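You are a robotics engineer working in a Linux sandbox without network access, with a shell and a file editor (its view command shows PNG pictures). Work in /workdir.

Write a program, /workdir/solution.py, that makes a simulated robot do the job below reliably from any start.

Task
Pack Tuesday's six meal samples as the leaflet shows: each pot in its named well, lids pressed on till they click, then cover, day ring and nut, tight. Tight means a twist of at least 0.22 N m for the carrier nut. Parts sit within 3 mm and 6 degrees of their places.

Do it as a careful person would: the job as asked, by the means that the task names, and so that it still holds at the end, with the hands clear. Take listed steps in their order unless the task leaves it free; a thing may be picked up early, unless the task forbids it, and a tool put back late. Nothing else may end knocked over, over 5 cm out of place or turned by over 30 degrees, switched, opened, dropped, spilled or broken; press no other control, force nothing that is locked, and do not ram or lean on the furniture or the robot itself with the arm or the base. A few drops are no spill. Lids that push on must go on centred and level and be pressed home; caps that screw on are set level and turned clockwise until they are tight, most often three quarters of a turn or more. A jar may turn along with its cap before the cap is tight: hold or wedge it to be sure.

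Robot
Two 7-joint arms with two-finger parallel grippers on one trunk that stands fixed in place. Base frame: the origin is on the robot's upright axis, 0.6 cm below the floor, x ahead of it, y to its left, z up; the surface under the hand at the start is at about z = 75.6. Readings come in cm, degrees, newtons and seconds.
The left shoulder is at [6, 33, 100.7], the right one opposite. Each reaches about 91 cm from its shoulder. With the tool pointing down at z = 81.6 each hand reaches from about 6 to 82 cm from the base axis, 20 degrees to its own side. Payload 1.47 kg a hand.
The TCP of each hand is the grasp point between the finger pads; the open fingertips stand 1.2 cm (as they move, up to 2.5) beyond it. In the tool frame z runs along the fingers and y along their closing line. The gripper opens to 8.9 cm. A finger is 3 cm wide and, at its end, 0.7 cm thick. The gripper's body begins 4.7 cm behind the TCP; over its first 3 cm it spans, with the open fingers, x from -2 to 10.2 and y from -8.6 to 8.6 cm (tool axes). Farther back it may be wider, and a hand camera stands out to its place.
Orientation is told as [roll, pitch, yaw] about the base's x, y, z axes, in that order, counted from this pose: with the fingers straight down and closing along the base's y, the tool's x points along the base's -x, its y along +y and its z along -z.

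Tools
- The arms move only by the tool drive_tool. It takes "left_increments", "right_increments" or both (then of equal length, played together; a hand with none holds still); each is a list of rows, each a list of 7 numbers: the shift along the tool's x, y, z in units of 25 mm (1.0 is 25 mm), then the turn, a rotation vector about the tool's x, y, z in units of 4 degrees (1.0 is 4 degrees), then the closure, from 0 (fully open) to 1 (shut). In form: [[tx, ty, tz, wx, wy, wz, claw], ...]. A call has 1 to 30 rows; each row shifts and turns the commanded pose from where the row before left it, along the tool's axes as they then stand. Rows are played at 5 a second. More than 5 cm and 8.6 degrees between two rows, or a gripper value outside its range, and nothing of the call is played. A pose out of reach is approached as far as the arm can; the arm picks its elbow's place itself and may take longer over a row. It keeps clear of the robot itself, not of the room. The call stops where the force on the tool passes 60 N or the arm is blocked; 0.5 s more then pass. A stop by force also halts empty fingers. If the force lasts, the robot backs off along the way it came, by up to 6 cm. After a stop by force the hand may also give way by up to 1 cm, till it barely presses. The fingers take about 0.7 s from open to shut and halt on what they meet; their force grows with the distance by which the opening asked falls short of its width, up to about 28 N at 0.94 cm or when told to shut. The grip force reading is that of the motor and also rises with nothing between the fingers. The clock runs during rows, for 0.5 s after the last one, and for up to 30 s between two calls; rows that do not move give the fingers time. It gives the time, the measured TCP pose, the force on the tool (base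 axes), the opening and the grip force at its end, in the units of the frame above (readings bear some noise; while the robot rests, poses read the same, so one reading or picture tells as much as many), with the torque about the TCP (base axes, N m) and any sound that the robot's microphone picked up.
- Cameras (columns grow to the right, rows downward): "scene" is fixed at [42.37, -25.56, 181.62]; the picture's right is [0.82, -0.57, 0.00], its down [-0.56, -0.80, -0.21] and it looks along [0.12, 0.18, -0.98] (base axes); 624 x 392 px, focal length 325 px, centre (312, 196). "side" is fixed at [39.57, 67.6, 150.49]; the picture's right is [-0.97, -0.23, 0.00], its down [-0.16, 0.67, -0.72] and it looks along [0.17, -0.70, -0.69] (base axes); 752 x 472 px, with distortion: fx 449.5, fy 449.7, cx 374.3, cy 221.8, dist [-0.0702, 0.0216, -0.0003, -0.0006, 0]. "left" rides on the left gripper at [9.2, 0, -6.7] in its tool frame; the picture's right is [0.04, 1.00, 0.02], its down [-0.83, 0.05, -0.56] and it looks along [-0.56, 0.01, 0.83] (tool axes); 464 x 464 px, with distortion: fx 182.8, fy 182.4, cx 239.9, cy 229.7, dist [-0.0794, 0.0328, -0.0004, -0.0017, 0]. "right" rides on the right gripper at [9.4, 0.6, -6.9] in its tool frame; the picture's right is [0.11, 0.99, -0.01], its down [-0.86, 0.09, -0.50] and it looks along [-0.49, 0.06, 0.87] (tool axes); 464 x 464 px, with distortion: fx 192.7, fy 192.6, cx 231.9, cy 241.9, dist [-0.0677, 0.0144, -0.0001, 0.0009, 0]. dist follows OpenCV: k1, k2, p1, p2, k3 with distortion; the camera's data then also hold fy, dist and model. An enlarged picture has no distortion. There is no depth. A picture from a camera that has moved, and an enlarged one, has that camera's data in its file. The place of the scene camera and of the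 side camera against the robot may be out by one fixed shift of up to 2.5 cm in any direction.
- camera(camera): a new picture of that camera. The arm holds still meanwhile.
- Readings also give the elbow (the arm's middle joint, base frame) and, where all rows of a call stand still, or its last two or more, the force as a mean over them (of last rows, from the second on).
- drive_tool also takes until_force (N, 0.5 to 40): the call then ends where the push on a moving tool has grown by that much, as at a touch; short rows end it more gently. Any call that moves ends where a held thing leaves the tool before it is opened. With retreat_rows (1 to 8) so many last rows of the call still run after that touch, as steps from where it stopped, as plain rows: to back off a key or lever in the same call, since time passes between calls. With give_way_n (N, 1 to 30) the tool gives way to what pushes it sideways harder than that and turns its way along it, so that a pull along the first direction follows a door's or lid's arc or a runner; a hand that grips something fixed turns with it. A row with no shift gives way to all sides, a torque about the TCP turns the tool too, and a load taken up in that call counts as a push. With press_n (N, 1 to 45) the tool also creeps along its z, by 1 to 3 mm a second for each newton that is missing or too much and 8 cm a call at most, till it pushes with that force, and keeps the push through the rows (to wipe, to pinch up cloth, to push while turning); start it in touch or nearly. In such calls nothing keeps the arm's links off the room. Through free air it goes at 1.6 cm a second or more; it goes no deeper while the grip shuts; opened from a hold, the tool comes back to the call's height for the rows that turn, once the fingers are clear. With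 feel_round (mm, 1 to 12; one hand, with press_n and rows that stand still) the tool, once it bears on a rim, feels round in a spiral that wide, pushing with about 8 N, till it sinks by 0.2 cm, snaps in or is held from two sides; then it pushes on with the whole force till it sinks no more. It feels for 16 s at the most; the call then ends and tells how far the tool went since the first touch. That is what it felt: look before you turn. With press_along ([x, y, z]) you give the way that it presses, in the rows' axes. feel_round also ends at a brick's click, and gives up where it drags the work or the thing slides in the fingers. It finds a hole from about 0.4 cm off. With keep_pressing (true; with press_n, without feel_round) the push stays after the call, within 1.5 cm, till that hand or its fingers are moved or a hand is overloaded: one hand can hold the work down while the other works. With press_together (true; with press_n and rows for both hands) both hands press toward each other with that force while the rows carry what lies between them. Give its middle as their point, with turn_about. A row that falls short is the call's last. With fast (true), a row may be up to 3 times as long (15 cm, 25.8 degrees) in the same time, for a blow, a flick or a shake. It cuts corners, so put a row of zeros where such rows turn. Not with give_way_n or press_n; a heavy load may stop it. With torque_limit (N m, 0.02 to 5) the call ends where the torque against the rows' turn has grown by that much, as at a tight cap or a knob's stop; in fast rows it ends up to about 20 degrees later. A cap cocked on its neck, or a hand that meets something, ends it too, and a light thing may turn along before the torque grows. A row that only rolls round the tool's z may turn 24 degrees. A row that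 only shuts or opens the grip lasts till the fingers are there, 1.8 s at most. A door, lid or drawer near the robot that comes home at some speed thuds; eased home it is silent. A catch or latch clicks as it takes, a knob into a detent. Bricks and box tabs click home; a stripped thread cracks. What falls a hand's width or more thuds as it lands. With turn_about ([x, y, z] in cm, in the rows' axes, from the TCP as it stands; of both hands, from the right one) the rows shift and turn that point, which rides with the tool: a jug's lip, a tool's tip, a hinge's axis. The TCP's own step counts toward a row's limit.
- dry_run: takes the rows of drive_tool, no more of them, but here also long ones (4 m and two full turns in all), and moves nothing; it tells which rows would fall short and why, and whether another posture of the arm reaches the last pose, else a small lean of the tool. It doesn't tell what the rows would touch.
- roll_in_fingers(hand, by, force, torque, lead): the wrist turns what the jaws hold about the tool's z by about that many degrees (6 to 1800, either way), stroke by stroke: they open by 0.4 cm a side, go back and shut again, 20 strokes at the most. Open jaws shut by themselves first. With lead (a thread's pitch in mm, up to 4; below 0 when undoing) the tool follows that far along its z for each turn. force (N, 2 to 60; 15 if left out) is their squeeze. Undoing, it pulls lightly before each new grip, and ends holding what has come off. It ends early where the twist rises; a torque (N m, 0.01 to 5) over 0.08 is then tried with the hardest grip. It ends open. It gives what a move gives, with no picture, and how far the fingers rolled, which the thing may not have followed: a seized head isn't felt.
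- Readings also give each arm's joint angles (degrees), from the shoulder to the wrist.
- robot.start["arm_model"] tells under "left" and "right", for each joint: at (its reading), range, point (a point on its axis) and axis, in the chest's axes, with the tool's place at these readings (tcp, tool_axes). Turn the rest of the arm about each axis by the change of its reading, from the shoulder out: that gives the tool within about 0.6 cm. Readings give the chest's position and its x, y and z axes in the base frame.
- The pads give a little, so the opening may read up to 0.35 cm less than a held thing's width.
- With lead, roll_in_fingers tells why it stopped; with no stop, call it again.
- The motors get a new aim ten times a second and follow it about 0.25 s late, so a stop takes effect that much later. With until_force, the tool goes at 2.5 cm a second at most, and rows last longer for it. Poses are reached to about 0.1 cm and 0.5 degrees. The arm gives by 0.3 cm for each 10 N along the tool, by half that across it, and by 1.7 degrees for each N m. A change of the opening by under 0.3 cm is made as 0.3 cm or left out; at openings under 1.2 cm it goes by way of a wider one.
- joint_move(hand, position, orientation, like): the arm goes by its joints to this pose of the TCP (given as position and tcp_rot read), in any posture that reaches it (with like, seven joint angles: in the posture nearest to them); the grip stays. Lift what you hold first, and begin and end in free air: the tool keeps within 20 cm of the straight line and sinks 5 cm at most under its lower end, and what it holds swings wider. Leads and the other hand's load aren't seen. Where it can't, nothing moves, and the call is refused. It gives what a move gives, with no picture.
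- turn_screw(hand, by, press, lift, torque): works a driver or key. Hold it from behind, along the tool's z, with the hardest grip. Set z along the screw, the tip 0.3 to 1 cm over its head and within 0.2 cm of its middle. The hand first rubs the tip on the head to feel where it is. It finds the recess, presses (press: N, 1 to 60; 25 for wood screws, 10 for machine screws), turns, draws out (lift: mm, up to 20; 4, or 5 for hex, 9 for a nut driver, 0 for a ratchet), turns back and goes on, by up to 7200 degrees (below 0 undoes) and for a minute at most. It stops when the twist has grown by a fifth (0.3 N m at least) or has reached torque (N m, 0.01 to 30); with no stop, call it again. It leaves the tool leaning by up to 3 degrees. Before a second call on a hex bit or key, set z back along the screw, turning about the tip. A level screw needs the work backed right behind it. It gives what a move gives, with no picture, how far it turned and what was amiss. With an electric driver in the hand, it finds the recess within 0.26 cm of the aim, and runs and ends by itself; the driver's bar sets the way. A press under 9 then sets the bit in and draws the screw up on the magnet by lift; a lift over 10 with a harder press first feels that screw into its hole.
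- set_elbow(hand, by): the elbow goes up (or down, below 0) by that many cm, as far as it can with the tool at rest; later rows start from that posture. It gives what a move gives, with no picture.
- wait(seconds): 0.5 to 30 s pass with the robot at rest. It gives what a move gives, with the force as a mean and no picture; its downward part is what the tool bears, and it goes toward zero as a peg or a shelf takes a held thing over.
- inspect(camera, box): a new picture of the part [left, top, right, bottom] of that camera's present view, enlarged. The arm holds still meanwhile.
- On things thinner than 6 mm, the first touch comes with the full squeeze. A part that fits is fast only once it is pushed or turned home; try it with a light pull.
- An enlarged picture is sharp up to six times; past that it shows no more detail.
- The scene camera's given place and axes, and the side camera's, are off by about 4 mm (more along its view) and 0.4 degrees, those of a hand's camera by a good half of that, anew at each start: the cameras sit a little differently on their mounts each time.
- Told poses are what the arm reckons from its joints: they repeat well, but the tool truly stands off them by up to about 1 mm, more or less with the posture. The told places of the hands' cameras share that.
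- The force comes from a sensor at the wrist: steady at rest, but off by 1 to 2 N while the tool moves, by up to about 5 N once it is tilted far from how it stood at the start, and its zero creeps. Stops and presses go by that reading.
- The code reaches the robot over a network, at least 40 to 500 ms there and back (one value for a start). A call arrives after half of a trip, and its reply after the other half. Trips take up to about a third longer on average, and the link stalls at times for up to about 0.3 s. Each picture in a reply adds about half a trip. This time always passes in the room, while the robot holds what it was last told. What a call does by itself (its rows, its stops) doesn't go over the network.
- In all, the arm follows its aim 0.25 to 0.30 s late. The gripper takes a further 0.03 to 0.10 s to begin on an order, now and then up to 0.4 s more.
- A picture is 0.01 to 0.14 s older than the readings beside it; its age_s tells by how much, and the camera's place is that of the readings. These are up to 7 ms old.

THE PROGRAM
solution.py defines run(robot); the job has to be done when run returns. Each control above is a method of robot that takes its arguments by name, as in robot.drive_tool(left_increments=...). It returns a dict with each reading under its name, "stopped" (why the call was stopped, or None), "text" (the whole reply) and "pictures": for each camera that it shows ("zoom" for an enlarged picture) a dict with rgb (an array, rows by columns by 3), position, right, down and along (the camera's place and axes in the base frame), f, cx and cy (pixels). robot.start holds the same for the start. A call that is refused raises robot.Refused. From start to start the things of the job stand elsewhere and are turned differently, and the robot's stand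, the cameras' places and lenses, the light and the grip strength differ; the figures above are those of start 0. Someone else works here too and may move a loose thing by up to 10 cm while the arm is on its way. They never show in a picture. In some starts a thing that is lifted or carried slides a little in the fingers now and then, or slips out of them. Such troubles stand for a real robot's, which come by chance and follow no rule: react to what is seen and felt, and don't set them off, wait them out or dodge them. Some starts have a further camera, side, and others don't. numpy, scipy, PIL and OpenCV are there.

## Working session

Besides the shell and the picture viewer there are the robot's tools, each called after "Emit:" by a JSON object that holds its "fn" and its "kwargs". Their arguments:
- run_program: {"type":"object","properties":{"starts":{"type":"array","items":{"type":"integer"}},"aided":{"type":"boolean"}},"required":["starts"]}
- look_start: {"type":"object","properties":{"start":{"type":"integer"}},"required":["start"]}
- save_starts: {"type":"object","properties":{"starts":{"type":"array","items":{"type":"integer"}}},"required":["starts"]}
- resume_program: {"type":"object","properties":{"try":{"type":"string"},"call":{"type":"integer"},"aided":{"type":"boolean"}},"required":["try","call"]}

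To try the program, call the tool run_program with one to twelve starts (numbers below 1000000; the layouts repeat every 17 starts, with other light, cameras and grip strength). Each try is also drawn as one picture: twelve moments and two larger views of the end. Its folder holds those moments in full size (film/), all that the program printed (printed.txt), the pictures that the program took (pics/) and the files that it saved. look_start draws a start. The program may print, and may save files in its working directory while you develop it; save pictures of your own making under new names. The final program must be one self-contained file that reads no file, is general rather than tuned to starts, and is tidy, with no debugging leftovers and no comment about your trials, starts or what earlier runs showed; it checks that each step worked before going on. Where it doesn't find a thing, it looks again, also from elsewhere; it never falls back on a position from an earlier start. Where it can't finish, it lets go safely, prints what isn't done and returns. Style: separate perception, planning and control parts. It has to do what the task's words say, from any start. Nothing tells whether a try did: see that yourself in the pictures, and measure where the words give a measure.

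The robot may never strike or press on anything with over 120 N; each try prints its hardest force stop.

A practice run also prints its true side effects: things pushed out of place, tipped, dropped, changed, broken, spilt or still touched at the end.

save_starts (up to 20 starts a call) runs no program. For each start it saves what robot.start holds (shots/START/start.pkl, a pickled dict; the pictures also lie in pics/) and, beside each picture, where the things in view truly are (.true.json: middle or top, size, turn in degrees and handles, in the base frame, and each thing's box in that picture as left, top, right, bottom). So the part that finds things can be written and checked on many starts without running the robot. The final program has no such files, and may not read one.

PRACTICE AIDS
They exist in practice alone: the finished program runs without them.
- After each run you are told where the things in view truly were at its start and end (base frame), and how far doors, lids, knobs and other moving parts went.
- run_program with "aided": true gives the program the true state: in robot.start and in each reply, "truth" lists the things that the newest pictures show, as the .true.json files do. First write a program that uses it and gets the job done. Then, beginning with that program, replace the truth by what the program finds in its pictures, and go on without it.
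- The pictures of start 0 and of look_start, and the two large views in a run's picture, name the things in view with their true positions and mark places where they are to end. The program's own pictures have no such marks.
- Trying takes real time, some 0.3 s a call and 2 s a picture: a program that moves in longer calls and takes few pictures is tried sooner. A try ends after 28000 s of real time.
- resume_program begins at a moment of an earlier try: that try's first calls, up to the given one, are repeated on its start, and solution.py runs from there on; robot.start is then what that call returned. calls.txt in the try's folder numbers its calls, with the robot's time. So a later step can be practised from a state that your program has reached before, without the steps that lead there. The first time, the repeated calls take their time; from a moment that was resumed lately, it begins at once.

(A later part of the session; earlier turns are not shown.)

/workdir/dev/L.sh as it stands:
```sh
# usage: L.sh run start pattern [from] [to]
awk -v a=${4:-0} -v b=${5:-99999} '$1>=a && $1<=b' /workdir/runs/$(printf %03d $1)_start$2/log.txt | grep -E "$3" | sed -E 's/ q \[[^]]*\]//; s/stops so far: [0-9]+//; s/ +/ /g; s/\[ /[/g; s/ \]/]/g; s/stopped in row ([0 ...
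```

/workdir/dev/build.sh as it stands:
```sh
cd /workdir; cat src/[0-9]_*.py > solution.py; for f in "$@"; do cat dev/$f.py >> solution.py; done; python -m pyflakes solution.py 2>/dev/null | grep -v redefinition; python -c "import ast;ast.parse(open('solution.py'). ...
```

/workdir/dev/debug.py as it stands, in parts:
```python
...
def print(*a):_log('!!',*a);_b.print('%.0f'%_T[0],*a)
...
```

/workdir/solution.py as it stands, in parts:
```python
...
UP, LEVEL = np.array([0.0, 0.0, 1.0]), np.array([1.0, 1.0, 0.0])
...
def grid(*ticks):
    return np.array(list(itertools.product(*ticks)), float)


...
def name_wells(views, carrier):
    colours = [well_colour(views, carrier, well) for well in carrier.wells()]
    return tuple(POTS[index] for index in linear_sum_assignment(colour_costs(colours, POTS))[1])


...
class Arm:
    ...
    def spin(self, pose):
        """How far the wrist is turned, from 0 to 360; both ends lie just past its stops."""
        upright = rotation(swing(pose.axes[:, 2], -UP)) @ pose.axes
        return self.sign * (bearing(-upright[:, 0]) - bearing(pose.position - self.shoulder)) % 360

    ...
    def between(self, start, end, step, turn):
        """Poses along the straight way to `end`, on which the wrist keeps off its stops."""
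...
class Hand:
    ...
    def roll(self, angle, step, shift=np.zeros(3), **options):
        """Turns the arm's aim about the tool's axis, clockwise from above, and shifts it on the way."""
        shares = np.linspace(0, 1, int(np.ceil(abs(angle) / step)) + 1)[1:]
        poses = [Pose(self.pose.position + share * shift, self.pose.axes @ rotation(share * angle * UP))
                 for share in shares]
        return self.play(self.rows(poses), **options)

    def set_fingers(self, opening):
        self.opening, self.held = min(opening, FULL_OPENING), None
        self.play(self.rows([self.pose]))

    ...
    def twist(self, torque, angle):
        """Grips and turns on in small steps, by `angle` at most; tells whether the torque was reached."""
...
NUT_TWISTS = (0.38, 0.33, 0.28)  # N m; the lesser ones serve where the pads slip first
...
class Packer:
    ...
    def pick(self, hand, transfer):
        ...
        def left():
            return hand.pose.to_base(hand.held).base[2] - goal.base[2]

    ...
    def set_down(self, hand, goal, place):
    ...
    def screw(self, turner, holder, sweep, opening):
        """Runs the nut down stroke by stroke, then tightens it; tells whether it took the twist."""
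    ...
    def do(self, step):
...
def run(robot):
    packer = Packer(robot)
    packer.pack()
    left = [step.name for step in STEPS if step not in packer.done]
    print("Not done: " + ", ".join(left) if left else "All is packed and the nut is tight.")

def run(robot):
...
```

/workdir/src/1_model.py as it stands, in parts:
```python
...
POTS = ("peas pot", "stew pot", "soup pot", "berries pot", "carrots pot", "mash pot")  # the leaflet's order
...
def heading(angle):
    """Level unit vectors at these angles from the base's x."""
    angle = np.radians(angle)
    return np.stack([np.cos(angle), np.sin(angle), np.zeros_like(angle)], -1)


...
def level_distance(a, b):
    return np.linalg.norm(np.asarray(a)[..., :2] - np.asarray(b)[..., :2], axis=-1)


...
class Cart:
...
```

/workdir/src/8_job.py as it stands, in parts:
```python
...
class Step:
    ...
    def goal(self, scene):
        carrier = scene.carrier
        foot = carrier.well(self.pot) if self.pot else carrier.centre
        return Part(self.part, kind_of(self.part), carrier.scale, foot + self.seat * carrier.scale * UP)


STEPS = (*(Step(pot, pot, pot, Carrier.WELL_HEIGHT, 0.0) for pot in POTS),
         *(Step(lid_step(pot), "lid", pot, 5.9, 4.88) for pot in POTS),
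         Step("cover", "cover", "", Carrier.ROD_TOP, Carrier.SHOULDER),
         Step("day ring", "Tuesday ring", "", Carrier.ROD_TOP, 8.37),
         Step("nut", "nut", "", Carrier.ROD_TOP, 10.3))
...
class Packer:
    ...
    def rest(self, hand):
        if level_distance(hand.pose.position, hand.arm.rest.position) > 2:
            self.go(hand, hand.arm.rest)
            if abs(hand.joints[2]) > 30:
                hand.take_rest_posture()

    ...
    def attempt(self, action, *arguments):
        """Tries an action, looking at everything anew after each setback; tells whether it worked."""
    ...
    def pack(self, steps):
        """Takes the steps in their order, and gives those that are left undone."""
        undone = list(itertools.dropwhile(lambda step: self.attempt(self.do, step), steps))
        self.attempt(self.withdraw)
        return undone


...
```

```bash
cd /workdir && dev/E <<'E'
sub(8,'''        undone = list(itertools.dropwhile(lambda step: self.attempt(self.do, step), steps))
''','''        undone = list(steps)
        while undone and self.attempt(self.do, undone[0]):
            undone.pop(0)
''')
sub(8,'''        hands = sorted(self.hands, key=lambda hand: -level_distance(hand.pose.position, hand.arm.rest.position))
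''','''        hands = sorted(self.hands, key=lambda hand: hand.at_rest)
''')
sub(8,'''        if level_distance(hand.pose.position, hand.arm.rest.position) > 2:
''','''        if not hand.at_rest:
''')
sub(6,'''    @property
    def load(self):''','''    @property
    def at_rest(self):
        return level_distance(self.pose.position, self.arm.rest.position) <= 2

    @property
    def load(self):''')
sub(8,'''            except (Setback, self.robot.Refused) as setback:
''','''            except (Setback, self.robot.Refused, ValueError) as setback:  # a fit with no data: ValueError
''')
sub(8,'''print(f"setting down: {setback}")''','''print(f"Setback in setting down: {setback}.")''')
E
cat > dev/x5.py <<'EOF'

_pcs=plan_carrier_shift
_n=[0]
def plan_carrier_shift(scene):
    _n[0]+=1
    if _n[0]>2:return _pcs(scene)
    cart=scene.cart;d=(scene.carrier.centre-cart.front)@heading(cart.yaw)
    Cart.SHELF_DEPTH+=24.3-d
    r=_pcs(replace(scene,cart=replace(cart,front=cart.front-(24.3-d)*heading(cart.yaw))))
    Cart.SHELF_DEPTH=35.8
    print('shift',r,d);return r
_pd=plan_direct
def plan_direct(scene,arms,part,goal,rise):
    if part.name in POTS[:2] and part is not goal and level_distance(goal.base,scene.carrier.centre)<9 and _sys._getframe(1).f_locals.get('stop') is None and part.name not in _seen:
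        _seen.add(part.name);return None
    return _pd(scene,arms,part,goal,rise)
_seen=set()
def _run(robot):
    p=Packer(robot);print(p.pack(STEPS[:3]));p.surveyed=False;print(p.pack(STEPS[3:4]))
EOF
python dev/lint.py; bash dev/build.sh debug x5
```

```text
UNDEFINED self in top 190
UNDEFINED self in top 285
unused globals set()
unused members set()
unknown attributes {'camera', 'drive_tool', 'start', 'Refused', 'joint_move', 'inspect'}
```

Emit:
{"fn": "run_program", "kwargs": {"starts": [1,9,16], "aided": true}}

```text
start 1: the program ran to its end; ended at 325 s after 170 calls; force stops 0; side effects: none; picture: runs/029_start1/film.png
truly, at the start (base frame, cm): sample carrier middle [57.4, 19.5, 80.0], turned -73.0 degrees; soup sample pot middle [50.1, 1.3, 77.4], turned -102.0 degrees; stew sample pot middle [50.7, -6.5, 77.4], turned -3.0 degrees; peas sample pot middle [47.4, 43.9, 77.4], turned -148.0 degrees; mash sample pot middle [50.8, -14.1, 77.4], turned 36.0 degrees; carrots sample pot middle [49.0, 33.3, 77.4], turned 83.0 degrees; berries sample pot middle [49.1, 50.5, 77.4], turned -39.0 degrees; carrier cover middle [59.6, 43.7, 75.6], turned -35.0 degrees; tuesday ring middle [61.3, -5.5, 75.3], turned 168.0 degrees; sample lid middle [42.4, 33.2, 75.5], turned 136.0 degrees; sample lid middle [39.8, 50.8, 75.5], turned 106.0 degrees; sample lid middle [41.1, 40.8, 75.5], turned -74.0 degrees; sample lid middle [43.4, -14.9, 75.5], turned 3.0 degrees; sample lid middle [42.5, 1.8, 75.5], turned 146.0 degrees; sample lid middle [42.3, -6.3, 75.5], turned -116.0 degrees; carrier nut middle [66.9, 0.6, 75.6], turned 176.0 degrees
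truly, at the end (base frame, cm): sample carrier middle [51.5, 19.6, 80.0], turned -77.0 degrees; soup sample pot middle [50.0, 26.1, 78.1], turned -16.0 degrees; stew sample pot middle [56.4, 24.2, 78.1], turned 26.0 degrees; peas sample pot middle [57.8, 17.6, 78.1], turned 156.0 degrees; mash sample pot middle [50.8, -14.1, 77.4], turned 36.0 degrees; carrots sample pot middle [49.0, 33.3, 77.4], turned 83.0 degrees; berries sample pot middle [45.1, 21.5, 78.1], turned -93.0 degrees; carrier cover middle [59.6, 43.7, 75.6], turned -35.0 degrees; tuesday ring middle [61.3, -5.5, 75.3], turned 168.0 degrees; sample lid middle [42.4, 33.2, 75.5], turned 136.0 degrees; sample lid middle [39.8, 50.8, 75.5], turned 106.0 degrees; sample lid middle [41.1, 40.8, 75.5], turned -74.0 degrees; sample lid middle [43.4, -14.9, 75.5], turned 3.0 degrees; sample lid middle [42.5, 1.8, 75.5], turned 146.0 degrees; sample lid middle [42.3, -6.3, 75.5], turned -116.0 degrees; carrier nut middle [66.9, 0.6, 75.6], turned 176.0 degrees
96 shift [-3.  0.  0.] 23.400000000000038
235 []
270 shift [-3.  0.  0.] 20.55000000000003
325 []

start 9: the program ran to its end; ended at 436 s after 193 calls; force stops 0; side effects: none; picture: runs/029_start9/film.png
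truly, at the start (base frame, cm): sample carrier middle [65.6, 12.2, 82.2], turned -85.0 degrees; soup sample pot middle [62.9, -3.7, 79.4], turned -175.0 degrees; stew sample pot middle [60.8, 28.6, 79.4], turned -136.0 degrees; peas sample pot middle [63.3, 38.9, 79.4], turned 121.0 degrees; mash sample pot middle [60.9, 48.4, 79.4], turned 131.0 degrees; carrots sample pot middle [62.0, -12.4, 79.4], turned -135.0 degrees; berries sample pot middle [63.0, -20.1, 79.4], turned -87.0 degrees; carrier cover middle [74.3, 36.5, 77.4], turned -177.0 degrees; tuesday ring middle [69.6, -12.7, 77.1], turned 172.0 degrees; sample lid middle [54.1, 30.3, 77.3], turned -61.0 degrees; sample lid middle [53.9, 46.3, 77.3], turned -170.0 degrees; sample lid middle [54.7, 39.1, 77.3], turned -44.0 degrees; sample lid middle [55.7, -20.9, 77.3], turned -6.0 degrees; sample lid middle [53.3, -5.3, 77.3], turned -37.0 degrees; sample lid middle [52.1, -13.0, 77.3], turned 84.0 degrees; carrier nut middle [76.0, -9.5, 77.4], turned -153.0 degrees
truly, at the end (base frame, cm): sample carrier middle [60.8, 12.4, 82.2], turned -90.0 degrees; soup sample pot middle [60.9, 19.4, 80.1], turned -96.0 degrees; stew sample pot middle [66.9, 15.8, 80.1], turned -154.0 degrees; peas sample pot middle [66.9, 8.7, 80.1], turned 111.0 degrees; mash sample pot middle [60.9, 48.4, 79.4], turned 131.0 degrees; carrots sample pot middle [62.0, -12.4, 79.4], turned -135.0 degrees; berries sample pot middle [54.5, 16.0, 80.1], turned -44.0 degrees; carrier cover middle [74.3, 36.5, 77.4], turned -177.0 degrees; tuesday ring middle [69.6, -12.7, 77.1], turned 172.0 degrees; sample lid middle [54.1, 30.3, 77.3], turned -61.0 degrees; sample lid middle [53.9, 46.3, 77.3], turned -170.0 degrees; sample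 lid middle [54.7, 39.1, 77.3], turned -44.0 degrees; sample lid middle [55.7, -20.9, 77.3], turned -6.0 degrees; sample lid middle [53.3, -5.3, 77.3], turned -37.0 degrees; sample lid middle [52.1, -13.0, 77.3], turned 84.0 degrees; carrier nut middle [76.0, -9.5, 77.4], turned -153.0 degrees
111 shift [-3.  0.  0.] 18.45000000000002
269 []
309 shift [-3.  0.  0.] 15.450000000000017
344 Setback: the berries pot isn't where it was.
436 []

start 16: the program ran to its end; ended at 333 s after 168 calls; force stops 0; side effects: none; picture: runs/029_start16/film.png
truly, at the start (base frame, cm): sample carrier middle [47.3, 10.3, 81.6], turned -97.0 degrees; soup sample pot middle [45.6, -5.5, 78.8], turned 171.0 degrees; stew sample pot middle [42.4, 34.9, 78.8], turned -102.0 degrees; peas sample pot middle [41.7, -22.1, 78.8], turned -15.0 degrees; mash sample pot middle [44.7, 26.1, 78.8], turned -77.0 degrees; carrots sample pot middle [41.3, 45.6, 78.8], turned -173.0 degrees; berries sample pot middle [42.9, -12.9, 78.8], turned -18.0 degrees; carrier cover middle [56.6, -21.4, 76.8], turned -147.0 degrees; tuesday ring middle [55.1, 34.3, 76.5], turned -6.0 degrees; sample lid middle [32.3, -22.1, 76.7], turned -28.0 degrees; sample lid middle [35.2, -7.3, 76.7], turned 76.0 degrees; sample lid middle [34.4, -15.4, 76.7], turned -2.0 degrees; sample lid middle [36.3, 26.6, 76.7], turned -8.0 degrees; sample lid middle [34.0, 43.7, 76.7], turned 93.0 degrees; sample lid middle [33.1, 34.1, 76.7], turned -86.0 degrees; carrier nut middle [61.1, 41.0, 76.8], turned 2.0 degrees
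truly, at the end (base frame, cm): sample carrier middle [41.8, 10.0, 81.6], turned -97.0 degrees; soup sample pot middle [42.8, 17.2, 79.5], turned 165.0 degrees; stew sample pot middle [48.5, 12.7, 79.5], turned -126.0 degrees; peas sample pot middle [47.4, 5.6, 79.5], turned 2.0 degrees; mash sample pot middle [44.7, 26.1, 78.8], turned -77.0 degrees; carrots sample pot middle [41.3, 45.6, 78.8], turned -173.0 degrees; berries sample pot middle [36.1, 14.4, 79.5], turned 11.0 degrees; carrier cover middle [56.6, -21.4, 76.8], turned -147.0 degrees; tuesday ring middle [55.1, 34.3, 76.5], turned -6.0 degrees; sample lid middle [32.3, -22.1, 76.7], turned -28.0 degrees; sample lid middle [35.2, -7.3, 76.7], turned 76.0 degrees; sample lid middle [34.4, -15.4, 76.7], turned -2.0 degrees; sample lid middle [36.3, 26.6, 76.7], turned -8.0 degrees; sample lid middle [34.0, 43.7, 76.7], turned 93.0 degrees; sample lid middle [33.1, 34.1, 76.7], turned -86.0 degrees; carrier nut middle [61.1, 41.0, 76.8], turned 2.0 degrees
97 shift [-3.  0.  0.] 18.75000000000002
246 []
282 shift [-3.  0.  0.] 16.350000000000016
333 []
```

```bash
cd /workdir && W=330 bash dev/L.sh 29 9 'draw_|SURVEY|FIT pick|!!|PLAN'
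```

```text
 48 111 SURVEY k 0.985 [65.8 12.26 77.24] [47.35 12.59 76.04] -1.0 2 17 of 17 [('cover', 74.3, 36.5), ('carrots pot', 62.2, -12.4), ('mash pot', 60.9, 48.4), ('soup pot', 63.2, -3.8), ('peas pot', 63.2, 38.9), ('berries pot', 63.2, -20.2), ('stew pot', 60.9, 28.6), ('lid', 53.9, 46.3), ('lid', 55.9, -20.9), ('lid', 53.4, -5.2), 
 48 111 !! shift [-3. 0. 0.] 18.45000000000002
 49 120 l travel<draw_carrier_near [65.84 12.29 93.17] F [-0.1 0.2 0.] Tz -0.03 w 4.07
 50 120 ASM track_carrier<draw_carrier_near [-0.24 -0. -0.07 0.62] sup 0.89 486 [65.56 12.26 77.24] 34.9
 51 123 l feel<draw_carrier_near [65.57 12.25 89.51] F [-0.2 0.2 0.1] Tz -0.02 w 4.03
 52 125 l set_fingers<draw_carrier_near [65.56 12.25 89.55] F [-0.3 0.4 0.3] Tz 0.02 w 0.76
 53 128 l feel<draw_carrier_near [62.84 12.31 89.53] F [6.3 -0.5 0.2] Tz -0.01 w 0.76
 54 130 l set_fingers<draw_carrier_near [62.85 12.31 89.53] F [0. 0.2 0.2] Tz -0.01 w 4.03
 55 131 l shift<draw_carrier_near [62.53 12.23 92.98] F [0. 0.2 -0.2] Tz -0.02 w 4.03
 56 131 ASM track_carrier<draw_carrier_near [0.01 0.05 -0.03 -1.01] sup 0.89 482 [62.85 12.37 77.24] 33.9
 56 131 PLAN peas pot left cost 1.4 tilt 20 spins 72 28 [63.22 38.91 76.56] [75.82 4.59 76.04] False
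 58 135 FIT pick peas pot [0.04 0.07 -0.05] lean 0.0 sup 0.88 156 [63.26 38.98 76.51]
 68 156 PLAN peas pot left cost 1.7 tilt 20 spins 28 93 [75.82 4.59 76.04] [69.29 9.21 77.24] True
 70 158 FIT pick peas pot [-0.06 -0.03 -0.08] lean 0.0 sup 0.95 156 [75.76 4.55 75.96]
 81 181 PLAN stew pot left cost 1.4 tilt 20 spins 71 28 [60.87 28.58 76.57] [75.82 4.59 76.04] False
 83 186 FIT pick stew pot [0. 0.02 -0.06] lean 0.0 sup 0.82 156 [60.87 28.6 76.51]
 93 207 PLAN stew pot left cost 1.4 tilt 20 spins 28 69 [75.82 4.59 76.04] [68.8 16.35 77.24] True
 95 209 FIT pick stew pot [-0.06 0.02 -0.07] lean 0.0 sup 0.95 156 [75.76 4.61 75.97]
107 231 PLAN soup pot left cost 0.5 tilt 0 spins 69 133 [63.19 -3.78 76.44] [62.36 19.48 77.24] True
109 235 FIT pick soup pot [-0.25 0.11 -0.01] lean 0.0 sup 0.89 153 [62.94 -3.67 76.43]
124 269 !! []
143 309 SURVEY k 0.985 [62.83 12.32 77.24] [47.38 12.59 76.04] -1.0 2 14 of 14 [('cover', 74.3, 36.4), ('carrots pot', 62.2, -12.3), ('mash pot', 60.9, 48.5), ('berries pot', 63.2, -20.2), ('lid', 55.9, -20.9), ('lid', 53.9, 46.3), ('lid', 54.6, 39.0), ('lid', 52.3, -12.9), ('lid', 54.1, 30.3), ('lid', 53.5, -5.3), ('Tuesday rin
143 309 !! shift [-3. 0. 0.] 15.450000000000017
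145 324 l travel<draw_carrier_near [63.03 12.52 92.87] F [-0.2 0.3 0.2] Tz -0.02 w 4.03
146 324 ASM track_carrier<draw_carrier_near [0.01 0.07 -0.08 0.07] sup 0.85 638 [62.84 12.39 77.24] 33.8
147 327 l feel<draw_carrier_near [62.81 12.36 89.57] F [-0.1 0.5 0.4] Tz -0.02 w 4.03
148 329 l set_fingers<draw_carrier_near [62.82 12.33 89.58] F [0.9 -0.3 0.4] Tz -0.01 w 0.76
149 332 l feel<draw_carrier_near [60.7 12.32 89.55] F [-3.2 0.4 1.4] Tz -0.02 w 0.76 TOUCH 10
150 333 l set_fingers<draw_carrier_near [60.78 12.35 89.59] F [0.1 0.4 0.2] Tz -0.02 w 4.03
151 335 l shift<draw_carrier_near [60.83 12.29 93.09] F [-0.1 0.4 0.3] Tz -0.02 w 4.03
152 335 ASM track_carrier<draw_carrier_near [0.06 0.02 -0.08 -3.8] sup 0.81 604 [60.78 12.4 77.24] 30.0
152 335 PLAN berries pot right cost 0.4 tilt 0 spins 73 57 [63.22 -20.17 76.56] [54.57 15.99 77.24] True
155 344 FIT pick berries pot [0.28 0.3 0.01] lean 0.0 sup 0.18 151 [63.5 -19.87 76.57]
155 344 !! Setback: the berries pot isn't where it was.
176 388 SURVEY k 0.985 [61.03 12.42 77.24] [47.38 12.78 76.04] -1.5 2 14 of 14 [('cover', 74.3, 36.5), ('mash pot', 60.9, 48.4), ('carrots pot', 62.2, -12.3), ('berries pot', 65.6, -18.5), ('lid', 55.9, -20.9), ('lid', 54.7, 39.0), ('lid', 52.1, -12.9), ('lid', 53.9, 46.3), ('lid', 53.3, -5.2), ('lid', 54.2, 30.3), ('Monday ring
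176 388 PLAN berries pot right cost 0.4 tilt 0 spins 68 57 [65.64 -18.47 76.52] [54.85 16.06 77.24] True
179 403 FIT pick berries pot [0.11 -0.03 -0.02] lean 0.0 sup 0.87 146 [65.75 -18.5 76.5]
193 436 !! []
```

```bash
cd /workdir && dev/E <<'E'
between(6,'    def twist(self','    def take_rest_posture','''    def twist(self, torque, angle):
        """Grips and turns in small steps up to this torque, by `angle` at most; gives the torque reached."""
        unloaded = self.torque[2]
        self.set_fingers(0.0)
        for _ in range(int(angle / 3)):
            self.roll(3.0, 1.5)
            if self.torque[2] - unloaded >= torque:
                break
        return self.torque[2] - unloaded

''')
sub(8,'''        self.calibrated = self.surveyed = self.nut_tight = False
''','''        self.calibrated = self.surveyed = False
        self.nut_twist = None  # N m, once the nut is tight
''')
sub(8,'if not self.nut_tight:','if self.nut_twist is None:')
sub(8,'self.nut_tight = self.screw(','self.nut_twist = self.screw(')
sub(8,'''        if gap > 0.3 or not self.nut_tight:
            self.nut_tight = False''','''        if gap > 0.3 or self.nut_twist is None:
            self.nut_twist = None''')
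sub(8,'then tightens it; tells whether it took the twist."""','then tightens it; gives the twist that it took, or None."""')
between(8,'        for twist in NUT_TWISTS:','    # ---- the order','''        for wanted in NUT_TWISTS:
            reached = turner.twist(wanted, 39)
            turner.set_fingers(opening)
            if reached >= wanted:
                return reached
            turner.roll(-abs(turner.arm.spin(turner.pose) - first_spin), 8.0)
        return None

''')
between(8,'def run(robot):',None,'''def run(robot):
    packer = Packer(robot)
    if undone := packer.pack(STEPS):
        print("Not done: " + ", ".join(step.name for step in undone))
    else:
        print(f"All is packed, every lid clicked and the nut took {packer.nut_twist:.2f} N m.")
''')
sub(8,'''class Packer:
''','''class Packer:
    """Does the job with both hands, and keeps its belief about the scene up to date."""

''')
sub(8,'''    def pick(self, hand, transfer):
''','''    def pick(self, hand, transfer):
        """Looks at the part from just above it, grips it and lifts it."""
''')
sub(8,'''    def set_down(self, hand, goal, place):
''','''    def set_down(self, hand, goal, place):
        """Stands the held part on a free place."""
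''')
sub(8,'''    def do(self, step):
''','''    def do(self, step):
        """Takes one step, from whatever state an earlier attempt has left."""
''')
sub(2,'''class Fit:
''','''class Fit:
    """The values that draw a model onto a picture's edges, and how well it then lies on them."""
''')
sub(4,'''class Pose:
''','''class Pose:
    """The place of a TCP; the tool's axes are the columns of `axes`."""
''')
sub(4,'''    points += [grid(np.linspace(-2, 2, 4), np.linspace(-4.8, 4.8, 8), [-4.6], [0.6]),
               grid((-2.3, 0, 2.3), (-4.8, 0, 4.8), [-6.3], [0.6]),
               grid((-5.8, -2.5, 0.5, 3.5), (-5, 0, 5), (-8, -10, -12), [0.4]),
               grid((8, 10, 11.8), (-1.6, 0, 1.6), (-6.2, -8, -10), [0.5]),
               grid((6, 8), [0], [-11], [1.5])]
    for back in (14.5, 17, 20, 24, 28):
        points.append(np.column_stack([5.2 * heading(np.arange(8) * 45.0) - UP * back, np.full(8, 0.5)]))
''','''    body = [grid(np.linspace(-2, 2, 4), np.linspace(-4.8, 4.8, 8), [-4.6], [0.6]),
            grid((-2.3, 0, 2.3), (-4.8, 0, 4.8), [-6.3], [0.6]),
            grid((-5.8, -2.5, 0.5, 3.5), (-5, 0, 5), (-8, -10, -12), [0.4])]
    camera = [grid((8, 10, 11.8), (-1.6, 0, 1.6), (-6.2, -8, -10), [0.5]), grid((6, 8), [0], [-11], [1.5])]
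    wrist = [np.column_stack([5.2 * heading(np.arange(8) * 45.0) - UP * back, np.full(8, 0.5)])
             for back in (14.5, 17, 20, 24, 28)]
    points += body + camera + wrist
''')
sub(3,'''def name_wells(views, carrier):
''','''def name_wells(views, carrier):
    """Which pot belongs in each well; a well's wall has the colour of its food."""
''')
E
python dev/lint.py; bash dev/build.sh; wc -l solution.py; cp solution.py out/cand_030.py; python -c "
for s in (200017,310203,4711,88004,523456,900101,67890,7001,345678,150150,999983,42424):print(s,s%17,end='; ')"
```

```text
UNDEFINED self in top 190
UNDEFINED self in top 285
unused globals set()
unused members set()
unknown attributes {'drive_tool', 'start', 'camera', 'inspect', 'joint_move', 'Refused'}
1948 solution.py
200017 12; 310203 4; 4711 2; 88004 12; 523456 9; 900101 2; 67890 9; 7001 14; 345678 0; 150150 6; 999983 9; 42424 9; 
```

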